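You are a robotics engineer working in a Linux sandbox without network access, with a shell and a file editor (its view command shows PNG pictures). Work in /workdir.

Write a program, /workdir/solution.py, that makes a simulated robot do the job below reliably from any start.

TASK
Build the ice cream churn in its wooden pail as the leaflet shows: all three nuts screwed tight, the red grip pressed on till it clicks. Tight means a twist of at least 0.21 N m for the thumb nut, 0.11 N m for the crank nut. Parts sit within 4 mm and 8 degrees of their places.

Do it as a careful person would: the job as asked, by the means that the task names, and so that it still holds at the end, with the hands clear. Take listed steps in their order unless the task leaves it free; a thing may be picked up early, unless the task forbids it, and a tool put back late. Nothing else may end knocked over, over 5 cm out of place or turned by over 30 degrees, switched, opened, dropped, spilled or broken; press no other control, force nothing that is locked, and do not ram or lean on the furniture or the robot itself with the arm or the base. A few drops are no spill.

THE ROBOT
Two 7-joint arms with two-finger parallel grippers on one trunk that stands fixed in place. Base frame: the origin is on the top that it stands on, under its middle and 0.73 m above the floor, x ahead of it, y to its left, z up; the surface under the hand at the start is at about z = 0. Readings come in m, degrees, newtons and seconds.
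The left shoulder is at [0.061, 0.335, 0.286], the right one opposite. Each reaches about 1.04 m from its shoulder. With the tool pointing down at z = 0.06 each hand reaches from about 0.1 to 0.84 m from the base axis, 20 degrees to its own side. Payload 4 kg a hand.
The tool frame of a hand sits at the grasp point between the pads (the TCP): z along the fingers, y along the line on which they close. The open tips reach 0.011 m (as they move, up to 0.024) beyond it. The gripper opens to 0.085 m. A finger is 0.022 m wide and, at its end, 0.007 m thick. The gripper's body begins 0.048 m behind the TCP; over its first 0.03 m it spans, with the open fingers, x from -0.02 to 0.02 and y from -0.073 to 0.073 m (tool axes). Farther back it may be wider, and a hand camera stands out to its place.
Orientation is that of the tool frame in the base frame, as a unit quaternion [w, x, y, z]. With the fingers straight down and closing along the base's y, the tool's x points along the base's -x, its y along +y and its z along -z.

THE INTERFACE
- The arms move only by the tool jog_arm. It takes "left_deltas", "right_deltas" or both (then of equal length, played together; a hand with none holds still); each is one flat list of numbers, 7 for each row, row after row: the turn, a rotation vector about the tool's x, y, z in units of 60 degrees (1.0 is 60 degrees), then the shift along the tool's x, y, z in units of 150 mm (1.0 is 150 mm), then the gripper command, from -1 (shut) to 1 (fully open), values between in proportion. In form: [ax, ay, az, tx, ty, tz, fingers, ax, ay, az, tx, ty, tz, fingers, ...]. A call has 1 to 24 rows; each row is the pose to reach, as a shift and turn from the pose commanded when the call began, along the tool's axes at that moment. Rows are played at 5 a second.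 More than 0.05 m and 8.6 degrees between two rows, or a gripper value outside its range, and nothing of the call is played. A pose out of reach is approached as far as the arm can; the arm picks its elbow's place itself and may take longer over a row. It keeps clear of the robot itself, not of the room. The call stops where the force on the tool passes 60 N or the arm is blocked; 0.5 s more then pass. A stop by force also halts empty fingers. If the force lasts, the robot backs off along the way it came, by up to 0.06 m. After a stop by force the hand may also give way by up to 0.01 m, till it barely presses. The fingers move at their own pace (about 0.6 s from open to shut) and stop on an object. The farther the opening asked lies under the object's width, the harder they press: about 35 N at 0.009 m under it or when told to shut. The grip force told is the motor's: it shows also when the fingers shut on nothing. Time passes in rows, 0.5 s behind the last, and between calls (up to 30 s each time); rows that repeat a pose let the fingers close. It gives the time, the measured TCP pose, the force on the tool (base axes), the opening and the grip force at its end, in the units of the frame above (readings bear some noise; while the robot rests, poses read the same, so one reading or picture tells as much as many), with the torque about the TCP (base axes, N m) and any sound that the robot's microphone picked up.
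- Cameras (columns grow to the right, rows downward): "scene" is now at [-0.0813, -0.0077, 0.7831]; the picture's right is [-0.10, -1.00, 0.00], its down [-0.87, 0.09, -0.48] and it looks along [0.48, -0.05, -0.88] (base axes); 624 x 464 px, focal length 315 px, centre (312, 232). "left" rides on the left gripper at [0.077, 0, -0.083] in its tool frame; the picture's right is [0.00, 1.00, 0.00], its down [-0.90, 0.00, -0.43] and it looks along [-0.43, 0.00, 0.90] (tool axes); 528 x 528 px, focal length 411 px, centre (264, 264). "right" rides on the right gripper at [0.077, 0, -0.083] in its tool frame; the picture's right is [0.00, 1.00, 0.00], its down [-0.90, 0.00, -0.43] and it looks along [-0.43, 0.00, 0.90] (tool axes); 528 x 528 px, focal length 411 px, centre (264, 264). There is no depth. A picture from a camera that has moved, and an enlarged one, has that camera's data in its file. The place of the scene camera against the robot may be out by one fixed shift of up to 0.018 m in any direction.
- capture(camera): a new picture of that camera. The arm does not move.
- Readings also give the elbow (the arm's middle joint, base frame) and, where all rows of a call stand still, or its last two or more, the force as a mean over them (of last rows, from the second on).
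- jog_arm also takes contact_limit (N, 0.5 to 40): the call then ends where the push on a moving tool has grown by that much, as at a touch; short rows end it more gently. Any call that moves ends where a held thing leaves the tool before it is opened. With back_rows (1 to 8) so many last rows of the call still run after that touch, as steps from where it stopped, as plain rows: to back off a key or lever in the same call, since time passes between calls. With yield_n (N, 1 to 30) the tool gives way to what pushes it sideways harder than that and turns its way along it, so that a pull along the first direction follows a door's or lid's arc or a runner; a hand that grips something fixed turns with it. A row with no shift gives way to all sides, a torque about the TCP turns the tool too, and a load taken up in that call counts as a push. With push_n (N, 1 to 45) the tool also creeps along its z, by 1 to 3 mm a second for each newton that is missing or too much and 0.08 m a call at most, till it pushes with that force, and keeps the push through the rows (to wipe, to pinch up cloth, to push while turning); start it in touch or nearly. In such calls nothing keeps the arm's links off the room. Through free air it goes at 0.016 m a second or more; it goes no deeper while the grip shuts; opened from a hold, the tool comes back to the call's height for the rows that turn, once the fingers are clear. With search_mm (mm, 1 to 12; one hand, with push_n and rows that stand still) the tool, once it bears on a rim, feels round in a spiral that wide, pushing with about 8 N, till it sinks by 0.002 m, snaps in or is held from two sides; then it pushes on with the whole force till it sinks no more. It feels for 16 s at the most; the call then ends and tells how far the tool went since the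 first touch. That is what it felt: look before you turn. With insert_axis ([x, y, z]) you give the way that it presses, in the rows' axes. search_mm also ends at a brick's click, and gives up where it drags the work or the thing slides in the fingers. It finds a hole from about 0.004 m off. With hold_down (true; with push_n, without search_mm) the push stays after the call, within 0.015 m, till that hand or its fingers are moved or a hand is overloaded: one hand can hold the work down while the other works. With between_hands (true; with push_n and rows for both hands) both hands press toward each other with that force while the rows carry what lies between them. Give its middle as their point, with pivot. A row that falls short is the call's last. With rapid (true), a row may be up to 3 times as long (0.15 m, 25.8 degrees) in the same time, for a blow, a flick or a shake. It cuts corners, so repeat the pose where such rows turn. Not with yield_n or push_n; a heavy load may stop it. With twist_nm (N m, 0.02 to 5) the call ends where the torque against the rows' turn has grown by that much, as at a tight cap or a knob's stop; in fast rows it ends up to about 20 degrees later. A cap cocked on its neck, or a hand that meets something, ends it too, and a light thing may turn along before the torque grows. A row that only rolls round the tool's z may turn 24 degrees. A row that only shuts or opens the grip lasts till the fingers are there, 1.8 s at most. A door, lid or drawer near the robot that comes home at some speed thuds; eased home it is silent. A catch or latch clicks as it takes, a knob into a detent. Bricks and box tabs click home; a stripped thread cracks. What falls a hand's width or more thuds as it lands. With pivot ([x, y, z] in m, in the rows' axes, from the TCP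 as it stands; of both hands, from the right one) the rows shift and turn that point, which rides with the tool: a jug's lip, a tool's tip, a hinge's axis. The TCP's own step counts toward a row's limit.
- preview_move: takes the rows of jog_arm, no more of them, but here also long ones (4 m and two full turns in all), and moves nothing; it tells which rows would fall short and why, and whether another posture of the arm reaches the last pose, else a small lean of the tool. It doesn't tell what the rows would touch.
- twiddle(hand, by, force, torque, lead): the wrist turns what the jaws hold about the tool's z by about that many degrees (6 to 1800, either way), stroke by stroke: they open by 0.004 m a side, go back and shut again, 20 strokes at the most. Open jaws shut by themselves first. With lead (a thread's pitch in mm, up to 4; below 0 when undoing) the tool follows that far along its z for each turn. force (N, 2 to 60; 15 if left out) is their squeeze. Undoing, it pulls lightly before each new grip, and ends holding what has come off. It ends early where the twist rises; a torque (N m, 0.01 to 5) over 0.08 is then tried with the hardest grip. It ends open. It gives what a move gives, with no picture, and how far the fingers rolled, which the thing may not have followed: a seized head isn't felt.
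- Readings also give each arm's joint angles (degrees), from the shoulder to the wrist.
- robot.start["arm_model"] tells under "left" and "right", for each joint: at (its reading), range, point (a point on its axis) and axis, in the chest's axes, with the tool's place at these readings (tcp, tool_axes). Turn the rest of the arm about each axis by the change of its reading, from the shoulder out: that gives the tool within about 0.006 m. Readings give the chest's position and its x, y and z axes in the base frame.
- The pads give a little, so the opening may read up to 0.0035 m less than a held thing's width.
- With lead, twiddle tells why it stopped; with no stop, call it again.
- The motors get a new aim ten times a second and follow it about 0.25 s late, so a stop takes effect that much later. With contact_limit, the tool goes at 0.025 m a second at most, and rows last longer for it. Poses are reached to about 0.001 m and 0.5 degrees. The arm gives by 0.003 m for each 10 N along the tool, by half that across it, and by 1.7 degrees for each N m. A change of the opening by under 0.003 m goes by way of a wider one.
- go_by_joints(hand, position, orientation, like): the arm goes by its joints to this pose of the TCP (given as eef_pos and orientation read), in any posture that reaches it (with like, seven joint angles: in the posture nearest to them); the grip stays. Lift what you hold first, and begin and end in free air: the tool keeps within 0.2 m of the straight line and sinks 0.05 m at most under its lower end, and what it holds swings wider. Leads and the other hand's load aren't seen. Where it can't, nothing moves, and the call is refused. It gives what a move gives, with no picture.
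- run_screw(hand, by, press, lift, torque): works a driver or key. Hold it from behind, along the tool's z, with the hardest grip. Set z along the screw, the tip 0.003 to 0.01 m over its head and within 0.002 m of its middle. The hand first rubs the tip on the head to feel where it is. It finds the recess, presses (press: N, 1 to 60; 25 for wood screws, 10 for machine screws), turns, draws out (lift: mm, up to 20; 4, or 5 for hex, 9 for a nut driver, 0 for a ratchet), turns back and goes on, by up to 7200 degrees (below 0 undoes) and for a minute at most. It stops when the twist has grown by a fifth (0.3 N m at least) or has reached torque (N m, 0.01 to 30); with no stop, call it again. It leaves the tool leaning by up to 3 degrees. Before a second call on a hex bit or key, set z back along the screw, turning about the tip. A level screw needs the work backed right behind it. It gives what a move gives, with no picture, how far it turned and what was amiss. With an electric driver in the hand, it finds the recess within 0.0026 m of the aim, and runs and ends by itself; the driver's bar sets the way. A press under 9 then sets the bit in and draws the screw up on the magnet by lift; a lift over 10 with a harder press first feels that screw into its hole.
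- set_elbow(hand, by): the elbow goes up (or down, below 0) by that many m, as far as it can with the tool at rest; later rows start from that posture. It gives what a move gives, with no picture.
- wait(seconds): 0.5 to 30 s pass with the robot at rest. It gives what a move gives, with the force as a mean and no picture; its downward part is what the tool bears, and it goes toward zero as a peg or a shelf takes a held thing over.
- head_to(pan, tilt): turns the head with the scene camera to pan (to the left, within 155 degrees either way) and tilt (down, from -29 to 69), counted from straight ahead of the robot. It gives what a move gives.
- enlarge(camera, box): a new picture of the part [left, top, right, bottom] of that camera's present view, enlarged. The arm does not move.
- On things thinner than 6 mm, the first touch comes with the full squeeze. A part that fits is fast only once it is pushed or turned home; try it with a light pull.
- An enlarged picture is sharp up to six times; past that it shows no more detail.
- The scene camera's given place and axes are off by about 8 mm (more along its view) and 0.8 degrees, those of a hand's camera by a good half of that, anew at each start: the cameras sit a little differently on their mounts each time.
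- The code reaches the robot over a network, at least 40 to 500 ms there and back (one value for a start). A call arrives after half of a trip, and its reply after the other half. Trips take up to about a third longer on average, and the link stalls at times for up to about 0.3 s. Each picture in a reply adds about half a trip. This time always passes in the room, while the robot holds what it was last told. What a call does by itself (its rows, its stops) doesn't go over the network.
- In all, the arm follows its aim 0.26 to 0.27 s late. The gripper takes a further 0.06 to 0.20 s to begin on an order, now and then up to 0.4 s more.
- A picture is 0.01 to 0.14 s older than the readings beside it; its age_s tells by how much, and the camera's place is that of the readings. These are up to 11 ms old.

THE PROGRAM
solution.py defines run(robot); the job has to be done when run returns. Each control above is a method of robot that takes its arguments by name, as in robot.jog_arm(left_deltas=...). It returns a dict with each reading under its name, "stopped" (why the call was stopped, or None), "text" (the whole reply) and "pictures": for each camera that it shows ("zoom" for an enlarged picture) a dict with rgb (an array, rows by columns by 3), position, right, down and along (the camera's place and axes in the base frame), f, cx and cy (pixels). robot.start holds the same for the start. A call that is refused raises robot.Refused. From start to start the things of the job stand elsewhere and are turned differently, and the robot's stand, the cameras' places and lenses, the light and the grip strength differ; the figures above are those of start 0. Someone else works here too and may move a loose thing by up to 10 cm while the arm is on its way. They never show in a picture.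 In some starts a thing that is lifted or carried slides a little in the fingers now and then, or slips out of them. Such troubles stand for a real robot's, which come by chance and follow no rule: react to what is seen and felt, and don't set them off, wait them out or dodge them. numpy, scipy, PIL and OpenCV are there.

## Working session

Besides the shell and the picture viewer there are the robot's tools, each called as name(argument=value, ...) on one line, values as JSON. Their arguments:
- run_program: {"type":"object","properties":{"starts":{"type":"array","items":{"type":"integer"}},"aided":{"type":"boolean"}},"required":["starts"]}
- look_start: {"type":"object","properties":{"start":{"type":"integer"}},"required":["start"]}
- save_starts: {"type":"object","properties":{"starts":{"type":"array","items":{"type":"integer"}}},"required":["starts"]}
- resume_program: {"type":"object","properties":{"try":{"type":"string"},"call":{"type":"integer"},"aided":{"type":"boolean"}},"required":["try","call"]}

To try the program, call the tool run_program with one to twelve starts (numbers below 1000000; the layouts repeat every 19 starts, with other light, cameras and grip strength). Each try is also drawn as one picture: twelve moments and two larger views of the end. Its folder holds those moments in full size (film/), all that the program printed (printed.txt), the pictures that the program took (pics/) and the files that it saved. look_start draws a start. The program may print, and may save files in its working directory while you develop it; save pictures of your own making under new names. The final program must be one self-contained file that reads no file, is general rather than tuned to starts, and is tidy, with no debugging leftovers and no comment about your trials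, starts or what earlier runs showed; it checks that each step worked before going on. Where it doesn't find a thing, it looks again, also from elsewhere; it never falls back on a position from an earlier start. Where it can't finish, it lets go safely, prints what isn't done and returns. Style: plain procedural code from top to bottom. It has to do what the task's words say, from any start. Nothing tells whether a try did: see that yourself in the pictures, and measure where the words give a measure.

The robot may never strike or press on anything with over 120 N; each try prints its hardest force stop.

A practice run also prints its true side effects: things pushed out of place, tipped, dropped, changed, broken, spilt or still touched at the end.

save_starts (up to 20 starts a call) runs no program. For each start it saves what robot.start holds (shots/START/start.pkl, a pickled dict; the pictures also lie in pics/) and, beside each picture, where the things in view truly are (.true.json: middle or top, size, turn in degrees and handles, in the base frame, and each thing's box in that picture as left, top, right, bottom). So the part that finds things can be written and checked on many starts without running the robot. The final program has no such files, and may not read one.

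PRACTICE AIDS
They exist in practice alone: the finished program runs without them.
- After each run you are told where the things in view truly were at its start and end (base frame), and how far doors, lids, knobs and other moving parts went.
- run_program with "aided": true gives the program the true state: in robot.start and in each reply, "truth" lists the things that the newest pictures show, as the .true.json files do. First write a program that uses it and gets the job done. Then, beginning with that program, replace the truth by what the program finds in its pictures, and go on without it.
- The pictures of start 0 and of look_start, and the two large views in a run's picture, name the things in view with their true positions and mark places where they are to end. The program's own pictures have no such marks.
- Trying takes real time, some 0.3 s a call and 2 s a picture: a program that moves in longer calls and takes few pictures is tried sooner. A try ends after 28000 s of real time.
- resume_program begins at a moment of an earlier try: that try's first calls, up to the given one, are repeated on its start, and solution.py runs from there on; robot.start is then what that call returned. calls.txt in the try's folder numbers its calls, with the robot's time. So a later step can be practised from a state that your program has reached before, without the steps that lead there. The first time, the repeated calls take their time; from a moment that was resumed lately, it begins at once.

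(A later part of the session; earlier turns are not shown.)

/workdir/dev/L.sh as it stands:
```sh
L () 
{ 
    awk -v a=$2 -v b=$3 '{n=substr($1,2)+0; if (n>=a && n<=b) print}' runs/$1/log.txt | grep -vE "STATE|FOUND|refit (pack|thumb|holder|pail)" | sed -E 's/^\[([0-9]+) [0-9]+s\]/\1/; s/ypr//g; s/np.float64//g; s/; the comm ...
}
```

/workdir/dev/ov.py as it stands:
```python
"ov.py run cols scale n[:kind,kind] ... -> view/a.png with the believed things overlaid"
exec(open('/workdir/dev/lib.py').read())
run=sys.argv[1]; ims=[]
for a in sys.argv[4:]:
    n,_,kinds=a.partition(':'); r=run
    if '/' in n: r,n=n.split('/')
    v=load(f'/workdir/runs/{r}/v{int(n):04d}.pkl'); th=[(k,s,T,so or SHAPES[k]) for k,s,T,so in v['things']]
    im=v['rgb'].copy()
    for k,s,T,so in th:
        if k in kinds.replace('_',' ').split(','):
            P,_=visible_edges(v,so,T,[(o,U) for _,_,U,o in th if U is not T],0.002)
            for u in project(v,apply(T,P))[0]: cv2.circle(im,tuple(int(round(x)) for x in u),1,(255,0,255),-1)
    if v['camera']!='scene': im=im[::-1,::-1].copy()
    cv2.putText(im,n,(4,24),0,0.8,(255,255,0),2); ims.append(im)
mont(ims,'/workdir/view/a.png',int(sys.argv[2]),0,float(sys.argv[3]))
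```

run_program(starts=[121,123,127,114,132,122,118])

```text
start 121: the program ran to its end; ended at 576 s after 218 calls; force stops 0; side effects: none; picture: runs/041_start121/film.png
truly, at the start (base frame, m): churn pail middle [0.23, -0.4, 0.089], turned -90.0 degrees; freezer pack middle [0.395, -0.412, 0.048], turned -30.0 degrees; freezer pack middle [0.059, -0.434, 0.048], turned 165.0 degrees; freezer pack middle [0.264, -0.683, 0.048], turned -53.0 degrees; freezer pack middle [0.372, -0.347, 0.048], turned -89.0 degrees; freezer pack middle [0.267, -0.186, 0.048], turned -101.0 degrees; freezer pack middle [0.364, -0.488, 0.048], turned -95.0 degrees; scraper slat middle [0.263, -0.051, 0.054], turned 8.0 degrees; scraper slat middle [0.269, -0.091, 0.054], turned 8.0 degrees; churn can middle [0.085, -0.193, 0.054], turned 169.0 degrees; churn dasher middle [0.366, -0.212, 0.093], turned -95.0 degrees; can lid middle [0.074, -0.614, 0.014], turned 59.0 degrees; churn bridge middle [0.31, -0.566, 0.008], turned 9.0 degrees; bearing bush middle [0.37, -0.079, 0.01], turned -108.0 degrees; thumb nut middle [-0.013, -0.189, 0.009], turned 106.0 degrees; thumb nut middle [0.013, -0.099, 0.009], turned 168.0 degrees
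truly, at the end (base frame, m): churn pail middle [0.229, -0.4, 0.089], turned -90.0 degrees; freezer pack middle [0.197, -0.344, 0.06], turned 28.0 degrees; freezer pack middle [0.059, -0.434, 0.048], turned 165.0 degrees; freezer pack middle [0.164, -0.4, 0.06], turned 89.0 degrees; freezer pack middle [0.372, -0.347, 0.048], turned -89.0 degrees; freezer pack middle [0.197, -0.456, 0.06], turned 150.0 degrees; freezer pack middle [0.363, -0.491, 0.048], turned -96.0 degrees; scraper slat middle [0.263, -0.051, 0.054], turned 8.0 degrees; scraper slat middle [0.269, -0.091, 0.054], turned 8.0 degrees; churn can middle [0.085, -0.193, 0.054], turned 169.0 degrees; churn dasher middle [0.366, -0.212, 0.093], turned -95.0 degrees; can lid middle [0.074, -0.614, 0.014], turned 59.0 degrees; churn bridge middle [0.31, -0.566, 0.008], turned 9.0 degrees; bearing bush middle [0.37, -0.079, 0.01], turned -108.0 degrees; churn crank middle [0.405, -0.79, 0.023], turned 168.0 degrees; thumb nut middle [-0.013, -0.189, 0.009], turned 106.0 degrees
Not finished (go_by_joints was refused: it found no way there; nothing moved): pack not in place, can not in place, dasher not in place, slat not in place, lid not in place, bridge not in place, thumb nut not in place, bush not in place, crank not in place, crank nut not in place, grip not in place, thumb nut not tight, crank nut not tight, grip not pressed on

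start 123: the program ran to its end; ended at 1407 s after 595 calls; force stops 0; side effects: none; picture: runs/041_start123/film.png
truly, at the start (base frame, m): churn pail middle [0.333, -0.206, 0.089], turned -88.0 degrees; freezer pack middle [0.488, -0.118, 0.048], turned -124.0 degrees; freezer pack middle [0.502, 0.064, 0.048], turned -136.0 degrees; freezer pack middle [0.198, -0.267, 0.048], turned 49.0 degrees; freezer pack middle [0.488, -0.205, 0.048], turned -51.0 degrees; freezer pack middle [0.626, -0.392, 0.048], turned -152.0 degrees; freezer pack middle [0.605, -0.482, 0.048], turned -32.0 degrees; scraper slat middle [0.431, 0.148, 0.054], turned -4.0 degrees; scraper slat middle [0.428, 0.108, 0.054], turned -4.0 degrees; churn can middle [0.342, -0.004, 0.054], turned -85.0 degrees; churn dasher middle [0.465, -0.025, 0.093], turned -90.0 degrees; can lid middle [0.437, -0.53, 0.014], turned -176.0 degrees; churn bridge middle [0.288, -0.382, 0.008], turned -2.0 degrees; bearing bush middle [0.279, 0.103, 0.01], turned -101.0 degrees; churn crank middle [0.258, -0.536, 0.023], turned -99.0 degrees; thumb nut middle [0.183, 0.064, 0.009], turned -84.0 degrees
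truly, at the end (base frame, m): churn pail middle [0.33, -0.206, 0.089], turned -88.0 degrees; freezer pack middle [0.3, -0.264, 0.06], turned 151.0 degrees; freezer pack middle [0.264, -0.208, 0.06], turned -88.0 degrees; freezer pack middle [0.396, -0.204, 0.06], turned 92.0 degrees; freezer pack middle [0.296, -0.151, 0.06], turned 31.0 degrees; freezer pack middle [0.361, -0.149, 0.06], turned -28.0 degrees; freezer pack middle [0.364, -0.261, 0.06], turned 31.0 degrees; scraper slat middle [0.333, -0.237, 0.066], turned -86.0 degrees; scraper slat middle [0.329, -0.175, 0.066], turned 94.0 degrees; churn can middle [0.331, -0.206, 0.066], turned -70.0 degrees; churn dasher middle [0.331, -0.206, 0.109], turned -86.0 degrees; can lid middle [0.331, -0.206, 0.126], turned -122.0 degrees; churn bridge middle [0.331, -0.207, 0.158], turned 92.0 degrees; bearing bush middle [0.331, -0.206, 0.163], turned -142.0 degrees; churn crank middle [0.333, -0.236, 0.195], turned -86.0 degrees; thumb nut middle [0.328, -0.105, 0.174], turned -134.0 degrees
The churn is built.

start 127: the program ran to its end; ended at 1448 s after 610 calls; force stops 0; side effects: none; picture: runs/041_start127/film.png
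truly, at the start (base frame, m): churn pail middle [0.587, -0.403, 0.089], turned -45.0 degrees; freezer pack middle [0.472, -0.007, 0.048], turned 144.0 degrees; freezer pack middle [0.434, -0.516, 0.048], turned 95.0 degrees; freezer pack middle [0.741, -0.371, 0.048], turned -1.0 degrees; freezer pack middle [0.535, -0.065, 0.048], turned -6.0 degrees; freezer pack middle [0.911, -0.477, 0.048], turned 133.0 degrees; freezer pack middle [0.771, -0.46, 0.048], turned -168.0 degrees; scraper slat middle [0.424, -0.091, 0.054], turned 52.0 degrees; scraper slat middle [0.456, -0.115, 0.054], turned 52.0 degrees; churn can middle [0.427, -0.282, 0.054], turned -15.0 degrees; churn dasher middle [0.552, -0.182, 0.093], turned -44.0 degrees; can lid middle [0.713, -0.669, 0.014], turned -32.0 degrees; churn bridge middle [0.595, -0.762, 0.008], turned 154.0 degrees; bearing bush middle [0.343, -0.163, 0.01], turned -176.0 degrees; churn crank middle [0.47, -0.571, 0.023], turned -149.0 degrees; thumb nut middle [0.347, -0.415, 0.009], turned -143.0 degrees
truly, at the end (base frame, m): churn pail middle [0.587, -0.403, 0.089], turned -45.0 degrees; freezer pack middle [0.57, -0.341, 0.06], turned -163.0 degrees; freezer pack middle [0.541, -0.449, 0.06], turned 135.0 degrees; freezer pack middle [0.605, -0.467, 0.06], turned 16.0 degrees; freezer pack middle [0.523, -0.386, 0.06], turned 75.0 degrees; freezer pack middle [0.651, -0.42, 0.06], turned 76.0 degrees; freezer pack middle [0.633, -0.357, 0.06], turned 134.0 degrees; scraper slat middle [0.568, -0.38, 0.066], turned 134.0 degrees; scraper slat middle [0.612, -0.426, 0.066], turned -46.0 degrees; churn can middle [0.588, -0.403, 0.066], turned -33.0 degrees; churn dasher middle [0.589, -0.403, 0.109], turned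 134.0 degrees; can lid middle [0.589, -0.403, 0.126], turned -8.0 degrees; churn bridge middle [0.588, -0.403, 0.158], turned 135.0 degrees; bearing bush middle [0.589, -0.403, 0.163], turned 149.0 degrees; churn crank middle [0.568, -0.381, 0.194], turned 134.0 degrees; thumb nut middle [0.515, -0.332, 0.174], turned -147.0 degrees
The churn is built.

start 114: the program ran to its end; ended at 1561 s after 588 calls; force stops 0; side effects: none; picture: runs/041_start114/film.png
truly, at the start (base frame, m): churn pail middle [0.301, -0.158, 0.089], turned -87.0 degrees; freezer pack middle [0.499, -0.086, 0.048], turned 105.0 degrees; freezer pack middle [0.466, -0.243, 0.048], turned 166.0 degrees; freezer pack middle [0.439, -0.367, 0.048], turned 48.0 degrees; freezer pack middle [0.53, 0.14, 0.048], turned -9.0 degrees; freezer pack middle [0.468, -0.177, 0.048], turned -88.0 degrees; freezer pack middle [0.427, -0.126, 0.048], turned -92.0 degrees; scraper slat middle [0.438, 0.211, 0.054], turned 7.0 degrees; scraper slat middle [0.442, 0.172, 0.054], turned 7.0 degrees; churn can middle [0.13, 0.025, 0.054], turned 176.0 degrees; churn dasher middle [0.437, 0.04, 0.093], turned -89.0 degrees; can lid middle [0.563, -0.494, 0.014], turned -138.0 degrees; churn bridge middle [0.35, -0.31, 0.008], turned 0.0 degrees; bearing bush middle [0.242, 0.203, 0.01], turned 159.0 degrees; churn crank middle [0.141, -0.371, 0.023], turned -84.0 degrees; thumb nut middle [0.275, 0.076, 0.009], turned 98.0 degrees
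truly, at the end (base frame, m): churn pail middle [0.3, -0.159, 0.089], turned -87.0 degrees; freezer pack middle [0.266, -0.105, 0.06], turned -149.0 degrees; freezer pack middle [0.234, -0.162, 0.06], turned 92.0 degrees; freezer pack middle [0.271, -0.217, 0.06], turned -27.0 degrees; freezer pack middle [0.335, -0.215, 0.06], turned -149.0 degrees; freezer pack middle [0.33, -0.102, 0.06], turned 151.0 degrees; scraper slat middle [0.302, -0.188, 0.066], turned -89.0 degrees; scraper slat middle [0.301, -0.126, 0.066], turned 92.0 degrees; churn can middle [0.301, -0.159, 0.066], turned 179.0 degrees; churn dasher middle [0.302, -0.158, 0.109], turned -88.0 degrees; can lid middle [0.301, -0.158, 0.126], turned -92.0 degrees; churn bridge middle [0.301, -0.159, 0.158], turned 93.0 degrees; bearing bush middle [0.301, -0.158, 0.163], turned 133.0 degrees; churn crank middle [0.304, -0.189, 0.194], turned -86.0 degrees; thumb nut middle [0.305, -0.26, 0.174], turned 35.0 degrees; thumb nut middle [0.296, -0.058, 0.174], turned 38.0 degrees
The churn is built.

start 132: the program ran to its end; ended at 1535 s after 627 calls; force stops 0; side effects: none; picture: runs/041_start132/film.png
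truly, at the start (base frame, m): churn pail middle [0.219, -0.474, 0.089], turned 178.0 degrees; freezer pack middle [0.323, -0.127, 0.048], turned -137.0 degrees; freezer pack middle [0.571, -0.806, 0.048], turned 68.0 degrees; freezer pack middle [0.513, -0.687, 0.048], turned 78.0 degrees; freezer pack middle [0.346, -0.25, 0.048], turned 155.0 degrees; freezer pack middle [0.375, -0.434, 0.048], turned -113.0 degrees; freezer pack middle [0.476, -0.462, 0.048], turned -117.0 degrees; scraper slat middle [0.545, -0.196, 0.054], turned -3.0 degrees; scraper slat middle [0.543, -0.236, 0.054], turned -3.0 degrees; churn can middle [0.188, -0.292, 0.054], turned 8.0 degrees; churn dasher middle [0.465, -0.325, 0.093], turned -90.0 degrees; can lid middle [0.297, -0.767, 0.014], turned -68.0 degrees; churn bridge middle [0.457, -0.655, 0.008], turned -89.0 degrees; bearing bush middle [0.197, -0.138, 0.01], turned -97.0 degrees; churn crank middle [0.105, -0.708, 0.023], turned -81.0 degrees; thumb nut middle [0.323, -0.328, 0.009], turned 161.0 degrees
truly, at the end (base frame, m): churn pail middle [0.228, -0.491, 0.089], turned -171.0 degrees; freezer pack middle [0.217, -0.427, 0.06], turned -170.0 degrees; freezer pack middle [0.289, -0.514, 0.06], turned -112.0 degrees; freezer pack middle [0.177, -0.531, 0.06], turned 129.0 degrees; freezer pack middle [0.167, -0.467, 0.06], turned 69.0 degrees; freezer pack middle [0.278, -0.451, 0.06], turned 128.0 degrees; scraper slat middle [0.199, -0.497, 0.066], turned -171.0 degrees; scraper slat middle [0.26, -0.487, 0.066], turned 9.0 degrees; churn can middle [0.228, -0.492, 0.066], turned 7.0 degrees; churn dasher middle [0.229, -0.492, 0.109], turned 9.0 degrees; can lid middle [0.228, -0.492, 0.126], turned -52.0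 degrees; churn bridge middle [0.228, -0.491, 0.158], turned 9.0 degrees; bearing bush middle [0.229, -0.492, 0.163], turned 112.0 degrees; churn crank middle [0.199, -0.499, 0.194], turned -167.0 degrees; thumb nut middle [0.128, -0.507, 0.174], turned 77.0 degrees; thumb nut middle [0.328, -0.475, 0.174], turned 126.0 degrees
The churn is built.

start 122: the program ran to its end; ended at 1331 s after 567 calls; force stops 0; side effects: none; picture: runs/041_start122/film.png
truly, at the start (base frame, m): churn pail middle [0.341, -0.41, 0.089], turned -91.0 degrees; freezer pack middle [0.303, -0.033, 0.048], turned 108.0 degrees; freezer pack middle [0.481, -0.455, 0.048], turned -105.0 degrees; freezer pack middle [0.216, -0.437, 0.048], turned -92.0 degrees; freezer pack middle [0.498, -0.059, 0.048], turned -49.0 degrees; freezer pack middle [0.485, -0.356, 0.048], turned 96.0 degrees; scraper slat middle [0.392, -0.097, 0.054], turned 24.0 degrees; scraper slat middle [0.408, -0.133, 0.054], turned 24.0 degrees; churn can middle [0.286, -0.18, 0.054], turned 170.0 degrees; churn dasher middle [0.44, -0.225, 0.093], turned -92.0 degrees; can lid middle [0.498, -0.74, 0.014], turned 49.0 degrees; churn bridge middle [0.178, -0.647, 0.008], turned 175.0 degrees; bearing bush middle [0.145, -0.05, 0.01], turned -168.0 degrees; churn crank middle [0.164, -0.745, 0.023], turned -100.0 degrees; thumb nut middle [0.128, -0.229, 0.009], turned -133.0 degrees; thumb nut middle [0.62, -0.114, 0.009], turned 69.0 degrees
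truly, at the end (base frame, m): churn pail middle [0.34, -0.41, 0.089], turned -90.0 degrees; freezer pack middle [0.309, -0.354, 0.06], turned 30.0 degrees; freezer pack middle [0.274, -0.41, 0.06], turned -91.0 degrees; freezer pack middle [0.371, -0.466, 0.06], turned 29.0 degrees; freezer pack middle [0.307, -0.465, 0.06], turned -31.0 degrees; freezer pack middle [0.406, -0.41, 0.06], turned 89.0 degrees; freezer pack middle [0.374, -0.353, 0.06], turned 150.0 degrees; scraper slat middle [0.34, -0.44, 0.066], turned -89.0 degrees; scraper slat middle [0.34, -0.377, 0.066], turned 91.0 degrees; churn can middle [0.341, -0.41, 0.066], turned 123.0 degrees; churn dasher middle [0.34, -0.408, 0.109], turned -89.0 degrees; can lid middle [0.34, -0.409, 0.126], turned 78.0 degrees; churn bridge middle [0.341, -0.41, 0.158], turned 89.0 degrees; bearing bush middle [0.34, -0.409, 0.163], turned 161.0 degrees; churn crank middle [0.341, -0.439, 0.194], turned -88.0 degrees; thumb nut middle [0.34, -0.511, 0.174], turned 114.0 degrees
The churn is built.

start 118: the program ran to its end; ended at 1710 s after 600 calls; force stops 0; side effects: none; picture: runs/041_start118/film.png
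truly, at the start (base frame, m): churn pail middle [0.189, -0.055, 0.089], turned 8.0 degrees; freezer pack middle [0.347, -0.044, 0.048], turned 108.0 degrees; freezer pack middle [0.405, 0.02, 0.048], turned -122.0 degrees; freezer pack middle [0.361, -0.128, 0.048], turned 5.0 degrees; freezer pack middle [0.424, -0.14, 0.048], turned 123.0 degrees; freezer pack middle [0.464, -0.029, 0.048], turned -69.0 degrees; freezer pack middle [0.559, 0.242, 0.048], turned 20.0 degrees; scraper slat middle [0.397, 0.289, 0.054], turned -22.0 degrees; scraper slat middle [0.382, 0.252, 0.054], turned -22.0 degrees; churn can middle [0.22, 0.138, 0.054], turned 91.0 degrees; churn dasher middle [0.41, 0.141, 0.093], turned -70.0 degrees; can lid middle [0.338, -0.346, 0.014], turned -73.0 degrees; churn bridge middle [0.284, -0.217, 0.008], turned -1.0 degrees; bearing bush middle [0.147, 0.365, 0.01], turned 176.0 degrees; thumb nut middle [0.313, 0.146, 0.009], turned 179.0 degrees; thumb nut middle [0.005, 0.107, 0.009], turned -6.0 degrees
truly, at the end (base frame, m): churn pail middle [0.189, -0.055, 0.089], turned 8.0 degrees; freezer pack middle [0.24, -0.014, 0.06], turned -51.0 degrees; freezer pack middle [0.138, -0.095, 0.06], turned -51.0 degrees; freezer pack middle [0.198, -0.12, 0.06], turned 7.0 degrees; freezer pack middle [0.129, -0.031, 0.06], turned -113.0 degrees; freezer pack middle [0.248, -0.079, 0.06], turned -112.0 degrees; freezer pack middle [0.179, 0.011, 0.06], turned 8.0 degrees; churn can middle [0.188, -0.054, 0.066], turned 56.0 degrees; churn dasher middle [0.189, -0.054, 0.109], turned 64.0 degrees; can lid middle [0.188, -0.053, 0.126], turned -7.0 degrees; churn bridge middle [0.188, -0.055, 0.158], turned 8.0 degrees; bearing bush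 middle [0.189, -0.054, 0.163], turned -97.0 degrees; churn crank middle [0.37, -0.202, 0.044], turned -88.0 degrees; thumb nut middle [0.089, -0.068, 0.174], turned -178.0 degrees; thumb nut middle [0.289, -0.041, 0.174], turned -64.0 degrees; crank nut middle [0.237, -0.368, 0.012], turned 34.0 degrees
Not finished (the crank is not where it was): crank not in place, crank nut not in place, grip not in place, crank nut not tight, grip not pressed on
```

```bash
cd /workdir; . dev/L.sh; grep -E "TROUBLE|refused|leg " runs/041_start121/log.txt | cut -c1-260; echo; grep -E "TROUBLE|close |DRAG|SLID|SWUNG" runs/041_start118/log.txt | cut -c1-130; for s in 123 127 114 132 122; do echo == $s; grep -E "TROUBLE|SWUNG|DRAG|refused" runs/041_start$s/log.txt | cut -c1-100; done; sed -n 110,212p src/f_move.py
```

```text
[60 193s] TROUBLE the pack does not go in
[98 272s] TROUBLE the pack is not where it was
[119 341s] TROUBLE the pack is not properly between the fingers
[191 561s]    refused go_by_joints right [-40. -16.  -0.  95.   0. 101.  -0.] [array([-37.,   1.,   3.,  81.,   0.,  98.,  -0.]), array([ 70.,  60.,  -3.,  23., -20.,  77.,  50.])] it found no way there; nothing moved
[192 564s]    refused go_by_joints right [-40. -16.  -0.  95.   0. 101.  -0.] [array([-37.,  -8.,   3.,  88.,   1.,  99.,  -0.]), array([ 70.,  60.,  -3.,  23., -20.,  77.,  50.])] it found no way there; nothing moved
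[192 564s]    refused go_by_joints right [-39. -12.   1.  92.   0. 100.  -0.] [array([-37.,  -8.,   3.,  88.,   1.,  99.,  -0.]), array([ 70.,  60.,  -3.,  23., -20.,  77.,  50.])] it found no way there; nothing moved
[192 564s]    refused go_by_joints right [-39. -10.   1.  90.   0. 100.  -0.] [array([-37.,  -8.,   3.,  88.,   1.,  99.,  -0.]), array([ 70.,  60.,  -3.,  23., -20.,  77.,  50.])] it found no way there; nothing moved
[192 564s] TROUBLE go_by_joints was refused: it found no way there; nothing moved
[193 566s]    refused go_by_joints right [-40. -16.  -0.  95.   0. 101.  -0.] [array([-37.,  -8.,   3.,  88.,   0., 100.,  -0.]), array([ 71.,  62.,  -3.,  17., -20.,  81.,  48.])] it found no way there; nothing moved
[193 566s]    refused go_by_joints right [-39. -12.   1.  92.   0. 100.  -0.] [array([-37.,  -8.,   3.,  88.,   0., 100.,  -0.]), array([ 71.,  62.,  -3.,  17., -20.,  81.,  48.])] it found no way there; nothing moved
[193 566s]    refused go_by_joints right [-38. -10.   2.  90.   0. 100.  -0.] [array([-37.,  -8.,   3.,  88.,   0., 100.,  -0.]), array([ 71.,  62.,  -3.,  17., -20.,  81.,  48.])] it found no way there; nothing moved
[194 569s]    refused go_by_joints right [-38. -10.   2.  90.   0. 100.  -0.] [array([-37.,  -9.,   3.,  89.,   1., 100.,  -0.]), array([ 71.,  62.,  -3.,  17., -20.,  81.,  48.])] it found no way there; nothing moved
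[194 569s] TROUBLE go_by_joints was refused: it found no way there; nothing moved
[194 569s]    refused go_by_joints right [-40. -16.  -0.  95.   0. 101.  -0.] [array([-37.,  -9.,   3.,  89.,   1., 100.,  -0.]), array([ 71.,  62.,  -3.,  17., -20.,  81.,  48.])] it found no way there; nothing moved
[194 569s]    refused go_by_joints right [-39. -13.   1.  92.   0. 100.  -0.] [array([-37.,  -9.,   3.,  89.,   1., 100.,  -0.]), array([ 71.,  62.,  -3.,  17., -20.,  81.,  48.])] it found no way there; nothing moved
[194 569s]    refused go_by_joints right [-38. -11.   2.  91.   0. 100.  -0.] [array([-37.,  -9.,   3.,  89.,   1., 100.,  -0.]), array([ 71.,  62.,  -3.,  17., -20.,  81.,  48.])] it found no way there; nothing moved
[194 569s]    refused go_by_joints right [-38. -10.   2.  90.   1. 100.  -0.] [array([-37.,  -9.,   3.,  89.,   1., 100.,  -0.]), array([ 71.,  62.,  -3.,  17., -20.,  81.,  48.])] it found no way there; nothing moved
[194 569s] TROUBLE go_by_joints was refused: it found no way there; nothing moved
[194 569s]    refused go_by_joints right [-40. -16.  -0.  95.   0. 101.  -0.] [array([-37.,  -9.,   3.,  89.,   1., 100.,  -0.]), array([ 71.,  62.,  -3.,  17., -20.,  81.,  48.])] it found no way there; nothing moved
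[194 569s]    refused go_by_joints right [-39. -13.   1.  92.   0. 100.  -0.] [array([-37.,  -9.,   3.,  89.,   1., 100.,  -0.]), array([ 71.,  62.,  -3.,  17., -20.,  81.,  48.])] it found no way there; nothing moved
[194 569s]    refused go_by_joints right [-38. -11.   2.  91.   0. 100.  -0.] [array([-37.,  -9.,   3.,  89.,   1., 100.,  -0.]), array([ 71.,  62.,  -3.,  17., -20.,  81.,  48.])] it found no way there; nothing moved
[194 569s]    refused go_by_joints right [-38. -10.   2.  90.   1. 100.  -0.] [array([-37.,  -9.,   3.,  89.,   1., 100.,  -0.]), array([ 71.,  62.,  -3.,  17., -20.,  81.,  48.])] it found no way there; nothing moved
[194 569s] TROUBLE go_by_joints was refused: it found no way there; nothing moved
[194 569s]    refused go_by_joints right [-40. -16.  -0.  95.   0. 101.  -0.] [array([-37.,  -9.,   3.,  89.,   1., 100.,  -0.]), array([ 71.,  62.,  -3.,  17., -20.,  81.,  48.])] it found no way there; nothing moved
[194 569s]    refused go_by_joints right [-39. -13.   1.  92.   0. 100.  -0.] [array([-37.,  -9.,   3.,  89.,   1., 100.,  -0.]), array([ 71.,  62.,  -3.,  17., -20.,  81.,  48.])] it found no way there; nothing moved
[194 569s]    refused go_by_joints right [-38. -11.   2.  91.   0. 100.  -0.] [array([-37.,  -9.,   3.,  89.,   1., 100.,  -0.]), array([ 71.,  62.,  -3.,  17., -20.,  81.,  48.])] it found no way there; nothing moved
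[194 569s]    refused go_by_joints right [-38. -10.   2.  90.   1. 100.  -0.] [array([-37.,  -9.,   3.,  89.,   1., 100.,  -0.]), array([ 71.,  62.,  -3.,  17., -20.,  81.,  48.])] it found no way there; nothing moved
[194 569s] TROUBLE go_by_joints was refused: it found no way there; nothing moved
[194 569s]    refused go_by_joints right [-40. -16.  -0.  95.   0. 101.  -0.] [array([-37.,  -9.,   3.,  89.,   1., 100.,  -0.]), array([ 71.,  62.,  -3.,  17., -20.,  81.,  48.])] it found no way there; nothing moved
[194 569s]    refused go_by_joints right [-39. -13.   1.  92.   0. 100.  -0.] [array([-37.,  -9.,   3.,  89.,   1., 100.,  -0.]), array([ 71.,  62.,  -3.,  17., -20.,  81.,  48.])] it found no way there; nothing moved
[194 569s]    refused go_by_joints right [-38. -11.   2.  91.   0. 100.  -0.] [array([-37.,  -9.,   3.,  89.,   1., 100.,  -0.]), array([ 71.,  62.,  -3.,  17., -20.,  81.,  48.])] it found no way there; nothing moved
[194 569s]    refused go_by_joints right [-38. -10.   2.  90.   1. 100.  -0.] [array([-37.,  -9.,   3.,  89.,   1., 100.,  -0.]), array([ 71.,  62.,  -3.,  17., -20.,  81.,  48.])] it found no way there; nothing moved
[194 569s] TROUBLE go_by_joints was refused: it found no way there; nothing moved

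[111 291s]   SLID
[145 372s]   SLID
[449 1218s]   SLID
[452 1222s] TROUBLE the crank is not where it was
[466 1262s] close crank v 462 0.63 [217.2 -15.4 165.9] ypr [-99.2  81.5 108. ]
[481 1314s] close crank v 477 0.91 [188.1 -53.8 180.8] ypr [-117.9  -15.9    2.7]
[490 1348s] TROUBLE the crank is not where it was
[504 1386s] close crank v 500 0.88 [188.4 -53.6 179.8] ypr [-117.4  -14.8    2.1]
[513 1419s] TROUBLE the crank is not where it was
[527 1460s] close crank v 523 0.9 [186.8 -57.7 187.7] ypr [-118.8  -40.9    3.5]
[536 1493s] TROUBLE the crank is not where it was
[549 1531s] close crank v 545 0.92 [187.6 -54.5 181.2] ypr [-118.5  -19.6    1.3]
[558 1563s] TROUBLE the crank is not where it was
[572 1603s] close crank v 568 0.82 [189.1 -49.7 194.3] ypr [ 62.2  19.1 175.1]
[598 1707s] TROUBLE the crank is not where it was
== 123
[47 141s] TROUBLE the pack is not where it was
== 127
[118 282s] TROUBLE the pack is not properly between the fingers
[231 528s] TROUBLE the lid is not where it was
== 114
[131 356s] TROUBLE the can is not properly between the fingers
[439 1191s]    refused go_by_joints right [-37.  -2.  -0.  84.   0.  98.  -0.] [array([-68.,  34.,  
== 132
[410 1015s] TROUBLE the right arm was stopped on its way: stopped (right hand): the held thing left 
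[424 1052s] DRAG bush right [ 351.4 -415.1   55.8] ypr [-160.  -20.    0.] [ 417.2 -391.2   55.8] yp
[431 1086s] TROUBLE the bush had to be dragged
== 122
    return None


# ---------------------------------------------------------------- going from place to place

FOLDED = (0.19, 0.44)


def rooms_at(hand, q):
    """The tool's place at these joint angles, and how far arm, hand and load then stay from all else."""
    held, others, T = rig["held"][hand], standing(), forward(hand, q)[0]
    gap, far_arm = max(gap_of(hand), rig["gap"][hand]), balls_of(other(hand), reading(other(hand), "joint angles"))
    rooms = [arm_room(hand, q, gap) + 0.008, hand_room(T, gap, others), between(balls_of(hand, q), far_arm) + 0.008]
    if held:
        at = T @ held["in_hand"]
        load = apply(at, held["skin"][::3])
        rooms += [room_of(held["solids"], held["skin"], at, others, 0.02), load[:, 2].min(),
                  distance_to(fixed_robot(), load).min()]
    return T[:3, 3], np.array(rooms)


def sweep_is_clear(hand, a, b, ends):
    """Whether all stays clear while the joints run evenly from a to b. Near a tight end less room will do."""
    count = 2 + int(np.abs(b - a)[:6].max() / 2.5 + abs(b - a)[6] / 10)
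    for k in sorted(range(1, count + 1), key=lambda k: -(k & -k)):
        place, rooms = rooms_at(hand, a + (b - a) * k / count)
        least = np.min([tight - 0.002 + 0.1 * norm(place - end) for end, tight in ends], axis=0)
        if (rooms < np.minimum(least, 0.015)).any():
            return False
    return True


def folded_pose(hand, direction, radius=FOLDED[0], height=FOLDED[1], roll=0.0):
    x, y, _ = rig["arm"][hand]["shoulder"]
    T = pose((x, y, height), direction) @ pose((radius, 0, 0))
    return T @ pose(yaw=180 + roll) @ POINTING_DOWN


def ways_off(hand, q):
    """Postures that lead away from q: straight up, then drawn in, then at random with growing strides."""
    T, dice = forward(hand, q)[0], rig["dice"]
    for height in (0.06, 0.14, 0.24):
        yield joints_for(hand, raised(T, height))
    for radius in (0.3, FOLDED[0]):
        yield joints_for(hand, folded_pose(hand, bearing(T[:3, 3] - rig["arm"][hand]["shoulder"]), radius))
    for stride in np.linspace(0.2, 1, 150):
        spread = stride * np.array([0.15, 0.15, 0.08, 0.4, 0.4, 1.0])
        yield joints_for(hand, raised(shifted(twist(np.r_[0, 0, 0, dice.normal(0, spread[3:])]) @ shifted(T, -T[:3, 3]),
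                                              T[:3, 3] + dice.normal(0, spread[:3])), 0.15 * stride))


def route_to(hand, T, swivel=0, patience=5):
    """Joint angles to pass through on a clear way to T, found by growing a tree of postures from each end."""
    here, goal = reading(hand, "joint angles"), joints_for(hand, T, swivel)
    if goal is None:
        return None
    ends, trees = [rooms_at(hand, here), rooms_at(hand, goal)], ([[here]], [[goal]])
    if sweep_is_clear(hand, here, goal, ends):
        return [here, goal]

    def join(tree, q):
        nearest = sorted(tree, key=lambda way: np.abs(way[-1] - q)[:6].max() + 20 * len(way))[:4]
        return next((way for way in nearest if sweep_is_clear(hand, way[-1], q, ends)), None)

    for pair in itertools.islice(zip(ways_off(hand, here), ways_off(hand, goal)), patience):
        for side, q in enumerate(pair):
            branch = q is not None and joint_room(hand, q) > 4 and join(trees[side], q)
            if branch:
                trees[side].append(branch + [q])
                rest = join(trees[1 - side], q)
                if rest:
                    return (branch + [q] + rest[::-1])[::1 - 2 * side]
    return None


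def turn_joints(hand, a, b, splits=3):
    """Runs the joints from a to b, in halves where that is far or the robot will not take it at once."""
    T = forward(hand, b)[0]
    x, y, z, w = Rotation.from_matrix(T[:3, :3]).as_quat()
    if np.abs(b - a)[:6].max() < 75:
        try:
            reply = call("go_by_joints", hand=hand, position=T[:3, 3].tolist(), orientation=[w, x, y, z], like=b.tolist())
        except Trouble:
            if not splits:
                raise
            splits -= 1
        else:
            rig["aim"][hand] = T
            if np.abs(reading(hand, "joint angles") - b).max() > 8: say("leg", hand, b.round(), reading(hand, "joint angles").round())  #DBG
            if reply["stopped"]:
                raise Trouble(f"the {hand} arm was stopped on its way: {reply['stopped']}")
            return
    turn_joints(hand, a, (a + b) / 2, splits)
    turn_joints(hand, (a + b) / 2, b, splits)


def travel(hand, T, swivel=0):
    """Takes the hand through free air to T and leaves the arm in its usual posture."""
    stops = route_to(hand, T, swivel, 150)
    if stops is None:
        raise Trouble(f"no clear way for the {hand} hand")
    for a, b in zip(stops, stops[1:]):
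        turn_joints(hand, a, b)
```

```bash
cd /workdir; . dev/L.sh; L 041_start118 432 452 170; echo; L 041_start118 481 490 170; echo;  L 041_start118 572 598 170 | grep -v "refit \(lid\|bridge\|can\)"
```

```text
437 refit crank v 437 [1.41 0.41] 0.2 sup 0.98 seen 1.0
437 refit crank nut v 437 [ 1.12 -0.69] 0.0 sup 0.93 seen 1.0
438 lower 80 ends [0. 0. 0.3] F [ 0.5 0.1 -0.1] False
439 refit crank v 439 [-0.16 0.34] -0.0 sup 1.0 seen 1.0
440 closed gap 17.9 force 32.7 [-0.2 0.1 0.7] [-0.2 0.1 0.1]
445 in hand v 445 [ 0.1 -0. 0.1] [-0. 0. -0.] 0.95
447 in hand v 447 [ 0.1 -0. 0.1] [-0. 0. -0.] 0.99
448 < jog_arm {'contact_limit': 6} stopped in row 22 (right hand): the force on the tool changed by as much as was asked
448 lower 43 ends [ 0.5 -0. 9.1] F [-0.1 -2.3 1. ] True
449 in hand v 449 [ 0. -0. -4.1] [ 0. 0. -0.] 0.89
449 SLID
449 short 2.7
452 seated v 452 [ 0.3 0.4 -1.4] [-0.4 0.1 0.1] 0.58
452 TROUBLE the crank is not where it was

481 close crank v 477 0.91 [188.1 -53.8 180.8] [-117.9 -15.9 2.7]
484 leg right [ 23. 0. -0. 91. -3. 98. -20.] [ 33. 0. 11. 91. -3. 98. -20.]
487 refit dasher v 483 [ 0.68 -0.6 ] 0.0 sup 1.0 seen 0.06
487 turn dasher v 483 0
487 refit dasher v 483 [ 0.02 -0.01] 0.0 sup 1.0 seen 0.06
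487 PLAN crank right 3.0 at [188.1 -53.8 180.8] [-117.9 -15.9 2.7] grasp [-0. 0. 24.4] [ 0. -0. 0.] to [194.7 182.8 0. ] [-120. 0. 0.] (50, 80, 0, 0, 0.0) (34, 203, 0, 0,
490 refit crank v 490 [0.56 0.29] -0.1 sup 0.56 seen 0.98
490 refit crank v 490 [0.87 0.11] 2.9 sup 0.51 seen 0.98
490 TROUBLE the crank is not where it was

572 close crank v 568 0.82 [189.1 -49.7 194.3] [ 62.2 19.1 175.1]
578 refit dasher v 574 [ 0.17 -0.08] -0.0 sup 1.0 seen 0.06
578 turn dasher v 574 0
578 refit dasher v 574 [0.01 0. ] -0.0 sup 1.0 seen 0.06
578 PLAN crank left 17.5 at [189.1 -49.7 194.3] [ 62.2 19.1 175.1] grasp [ 47.4 0. -14.4] [180. 15. 180.] to [ 369.7 -209.2 13.9] [ 90. -90. 0.] (42, 92, 0, 0, 0.9) (26, 
582 leg left [ 39. 0. 0. 122. -42. 53. -77.] [ 29. 1. -10. 121. -41. 53. -78.]
583 refit crank v 583 [-0.52 -2.04] 0.8 sup 0.91 seen 1.0
584 lower 92 ends [0.7 0.4 0. ] F [-0.2 -0.2 -0.7] False
585 refit crank v 585 [0.88 0.86] -0.9 sup 0.85 seen 0.97
586 closed gap 17.9 force 32.8 [ 1.1 0.8 -0.3] [0.7 0.2 0.3]
588 swing v 588 0.55 0.66 41
592 swing v 592 0.59 0.67 49
593 in hand v 593 [ 0. 0. -0.4] [-0. 0. 0.] 0.6
595 < jog_arm {'contact_limit': 4} stopped in row 21 (left hand): the force on the tool changed by as much as was asked
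595 lower 39 ends [0.3 0. 3.9] F [ 0.7 -0.4 -0.9] True
598 refit crank v 598 [-5.57 0.15] 1.6 sup 0.15 seen 0.28
598 TROUBLE the crank is not where it was
```

```bash
cd /workdir; . dev/L.sh; L 041_start121 32 190 170 | grep -vE "refit|hint" | cut -c1-175
```

```text
32 mount right [ 3.74 2.44 -1.66] [-0.153 0.058 0.556] 2742 0.00024
32 mount change right [-0.12 0.02 0.46] [0.007 0.014 0.014] 82 0.93
32 leaflet [ 0.4436 -0.397 ] 0.0 0.404 505
32 PLAN pack right 7.4 at [ 263.6 -682.5 0. ] [129. 0. 0.] grasp [ 0. 15.4 88.4] [-90. -45. 0.] to [ 165. -399.6 12. ] [-90. 0. 0.] (70, 80, 0, 0, 0.2) (54, 186, 3, 0, 1.
37 lower 80 ends [-0.5 1. 1.3] F [ 0.5 0.4 -1. ] False
39 closed gap 46.6 force 41.9 [ 0.9 -0.5 0.6] [ 1.3 -0.2 1.4]
45 in hand v 45 [0.2 0. 0.6] [ 0. 0. -0.] 0.76
47 in hand v 47 [ 0.2 -0. 0.4] [0. 0. 0.] 0.79
48 < jog_arm {'contact_limit': 6} stopped in row 22 (right hand): the force on the tool changed by as much as was asked
48 lower 102 ends [ 3.6 -0.6 10.9] F [ 0.9 -0.2 0.8] True
48 short 10.9
50 in hand v 50 [ 0. -0. 0.3] [-0. 4.6 0. ] 0.9
50 SLID
51 < jog_arm {'contact_limit': 6} stopped in row 8 (right hand): the force on the tool changed by as much as was asked
51 lower 102 ends [-1.5 -1.4 75.8] F [ 0.3 -0.4 1.8] True
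51 short 75.8
53 in hand v 53 [-0. -0. -0.1] [-0. 0. -0.] 0.97
54 < jog_arm {'contact_limit': 6} stopped in row 9 (right hand): the force on the tool changed by as much as was asked
54 lower 102 ends [ 0.4 0.5 75.5] F [-0.2 0.6 -0.7] True
55 < jog_arm {'push_n': 6, 'search_mm': 3, 'insert_axis': [0.7570473113991698, 0.0015980230850103025, 0.6533581059614303]} the right tool went since the first touch: [0.0
55 short 17.7
57 in hand v 57 [-0.1 -0. -3. ] [0. 0. 0.] 0.94
57 SLID
58 < jog_arm {'contact_limit': 6} stopped in row 9 (right hand): the force on the tool changed by as much as was asked
58 lower 102 ends [ 0.2 -0.7 72.2] F [ 0.6 -0.3 -0.7] True
59 < jog_arm {'push_n': 6, 'search_mm': 3, 'insert_axis': [0.7586217696571297, -0.002397526800605537, 0.6515268701040081]} the right tool went since the first touch: [0.0
59 short 10.4
60 TROUBLE the pack does not go in
61 swing v 61 0.74 0.81 10
66 swing v 66 0.84 0.84 7
66 SWUNG 7
68 swing v 68 0.84 0.85 1
69 in hand v 69 [-0.1 -0. 0.1] [-0. 0. 0.] 0.94
71 < jog_arm {'contact_limit': 4} stopped in row 21 (right hand): the force on the tool changed by as much as was asked
71 lower 39 ends [0.8 1.3 4.3] F [ 0.1 -0.5 0.2] True
82 PLAN pack right 7.4 at [ 263.8 -683.7 0. ] [156.4 0. 0. ] grasp [ 0. 15.4 88.4] [-90. -45. 0.] to [ 164.4 -399.6 12. ] [-90.2 0. 0. ] (70, 80, 0, 0, 0.2) (54, 186, 3, 
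86 lower 80 ends [-0.1 1.1 0.2] F [ 0. -0.5 -0.7] False
88 closed gap 45.9 force 42.0 [ 0.1 -0.7 1.2] [-1.1 -0.1 -1.2]
92 in hand v 92 [0.1 0. 1. ] [-0. 0. 0.] 0.7
94 in hand v 94 [ 0. -0. 0.9] [-0. 0. -0.] 0.95
95 lower 102 ends [-0. -1.1 -0.3] F [-0.1 1.7 -0.7] False
95 short -0.3
98 seated v 98 [ 0. -0. 0.] [-0. 0. 0.] 0.0
98 TROUBLE the pack is not where it was
112 close pack v 108 0.94 [ 164.7 -399.7 12. ] [90. 0. 0.]
112 PLAN pack right 12.9 at [ 395.7 -411.4 0. ] [148.4 0. 0. ] grasp [ 0. 10.9 91.9] [-90. -30. 0.] to [ 196.9 -344. 12. ] [-150. 0. 0.] (70, 115, 0, 0, 0.0) (54, 194, 15
116 lower 115 ends [ 0.4 1.4 -0.1] F [ 0. 0. -0.3] False
118 closed gap 46.7 force 41.7 [ 1.5 0.4 -0.6] [-0.7 0. -0.4]
119 < jog_arm {} stopped in row 7 (right hand): the held thing left the tool
119 TROUBLE the pack is not properly between the fingers
133 close pack v 129 0.91 [ 391.9 -420.1 2.8] [-31.2 0.5 26.5]
133 PLAN pack right 4.0 at [ 391.9 -420.1 2.8] [-31.2 0.5 26.5] grasp [-0. -0. 94.8] [90. -0. 0.] to [ 380. -668. 0.] [30. 0. 0.] (70, 117, 0, 0, 0.3) (54, 198, 0, 0, 0.0
137 lower 117 ends [-0.1 1. -0.8] F [-0.1 0.1 -0.3] False
139 closed gap 46.5 force 42.0 [-0.7 0.5 0.3] [ 0.5 -0.2 0.1]
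141 swing v 141 0.86 0.87 0
143 swing v 143 0.9 0.91 1
144 in hand v 144 [ 0.4 -0. 0. ] [-0. 0. 0.] 0.93
146 lower 39 ends [-1.6 -0. 1.7] F [-0.3 0.2 2.1] False
149 PLAN pack right 13.3 at [ 378.8 -668.6 -0. ] [32.3 0. 0. ] grasp [ -0. -10.9 91.9] [ 90. -30. 0.] to [ 196.8 -344. 12. ] [30. 0. 0.] (70, 80, 0, 0, 0.6) (54, 194, 15,
153 lower 80 ends [-0.4 1.4 0.5] F [ 0.4 0. -0.8] False
155 closed gap 46.2 force 41.9 [1.5 0.5 0.9] [1.1 0.1 0.7]
158 in hand v 158 [ 0.1 0. -0.6] [0. 0. 0.] 0.69
160 in hand v 160 [ 0.7 0. -0.6] [-0. 0. -0.] 0.94
161 lower 90 ends [-0.1 -0.4 0.2] F [-0.1 0.7 -0.6] False
161 short 0.2
164 seated v 164 [ 0.3 -0.2 0.2] [-1.7 0.1 -0.2] 0.99
164 PLAN pack left 18.5 at [ 267.2 -185.6 0. ] [81.2 0. 0. ] grasp [ 0. 10.9 91.9] [90. 30. -0.] to [ 197.9 -456.2 12. ] [-29.6 0. 0. ] (70, 80, 0, 0, 0.0) (54, 163, 14, 
175 mount left [-2.9 -0.2 1.29] [ 0.137 -0.28 0.164] 4100 0.00025
175 mount change left [0.29 0.63 0.56] [ 0.04 -0.022 0.024] 32 0.94
179 lower 80 ends [-1.1 0.2 -0.3] F [ 0.2 0. -0.4] False
181 closed gap 45.8 force 41.4 [1.7 0.7 0.3] [-1. 0.1 0.3]
185 in hand v 185 [-0.6 -0. 1.8] [0. 0. 0.] 0.97
187 in hand v 187 [-0.6 -0. 2. ] [-0. 0. -0.] 0.99
188 lower 91 ends [-1.2 0.5 -0.9] F [ 0.7 -0.5 -1.1] False
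188 short -0.9
```

```bash
cd /workdir; rm -f view/a.png; python3 dev/ov.py 041_start118 4 0.68 447:crank 449:crank 452:crank 462 477 490:crank 568 041_start121/98:pack; . dev/L.sh; L 041_start118 420 436 200 | grep -E "PLAN|turn"; grep -E "seated v" runs/041_start1{23,27,14,32,22}/log.txt | sed 's/ypr//' | awk '{print $NF}' | sort -n | head -8 | tr '\n' ' '; grep -E "PLAN crank (right|left)" runs/041_start1*/log.txt | cut -c1-190
```

```text
431 turn dasher v 427 -12
431 PLAN crank right 5.4 at [ 143.6 -398.9 0. ] [-66.1 0. 0. ] grasp [44.1 -0. 28. ] [180. -30. 0.] to [188.1 -51.6 171.5] [52.8 0. 0. ] (42, 80, 0, 0, 1.4) (26, 50, 0, 0, 0.0)
0.7 0.79 0.8 0.82 0.84 0.84 0.85 0.85 runs/041_start114/log.txt:[431 1165s] PLAN crank right 10.9 at [ 138.2 -341.4    0. ] ypr [-84.8   0.    0. ] grasp [49.1 -0.  26.4] ypr [180. -45.   0.] to [ 302.4 -158.8  171.5] ypr [34.1 
runs/041_start118/log.txt:[431 1175s] PLAN crank right 5.4 at [ 143.6 -398.9    0. ] ypr [-66.1   0.    0. ] grasp [44.1 -0.  28. ] ypr [180. -30.   0.] to [188.1 -51.6 171.5] ypr [52.8  0. 
runs/041_start118/log.txt:[487 1335s] PLAN crank right 3.0 at [188.1 -53.8 180.8] ypr [-117.9  -15.9    2.7] grasp [-0.   0.  24.4] ypr [ 0. -0.  0.] to [194.7 182.8   0. ] ypr [-120.    0. 
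runs/041_start118/log.txt:[510 1408s] PLAN crank right 2.9 at [188.4 -53.6 179.8] ypr [-117.4  -14.8    2.1] grasp [-0.   0.  24.4] ypr [ 0. -0.  0.] to [194.7 182.8   0. ] ypr [-120.    0. 
runs/041_start118/log.txt:[533 1482s] PLAN crank right 4.0 at [186.8 -57.7 187.7] ypr [-118.8  -40.9    3.5] grasp [ 8.6  0.  28.4] ypr [ 0. 15.  0.] to [219.7 182.8   0. ] ypr [-120.    0. 
runs/041_start118/log.txt:[555 1551s] PLAN crank right 3.1 at [187.6 -54.5 181.2] ypr [-118.5  -19.6    1.3] grasp [-0.   0.  24.4] ypr [ 0. -0.  0.] to [194.7 182.8   0. ] ypr [-120.    0. 
runs/041_start118/log.txt:[578 1627s] PLAN crank left 17.5 at [189.1 -49.7 194.3] ypr [ 62.2  19.1 175.1] grasp [ 47.4   0.  -14.4] ypr [180.  15. 180.] to [ 369.7 -209.2   13.9] ypr [ 90. -
runs/041_start122/log.txt:[415 1004s] PLAN crank right 1.0 at [ 167.7 -714.6   -0. ] ypr [-100.    0.    0.] grasp [ 0.  -0.  26.9] ypr [180.  -0.   0.] to [ 339.1 -408.7  171.5] ypr [-15.4 
runs/041_start123/log.txt:[441 1065s] PLAN crank right 2.6 at [ 263.  -505.2    0. ] ypr [-99.2   0.    0. ] grasp [ 6.2 -0.  27.4] ypr [180. -15.   0.] to [ 333.1 -206.4  171.5] ypr [23.9  
runs/041_start127/log.txt:[451 1093s] PLAN crank right 1.2 at [ 497.3 -555.     0. ] ypr [-149.1    0.     0. ] grasp [-0.   0.  26.9] ypr [ 0. -0.  0.] to [ 589.  -402.1  171.5] ypr [175.3 
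runs/041_start132/log.txt:[483 1218s] PLAN crank right 1.4 at [  98.8 -678.1    0. ] ypr [-81.3   0.    0. ] grasp [ 0.  -0.  26.9] ypr [180.  -0.   0.] to [ 226.5 -491.8  171.5] ypr [-43.3 
```

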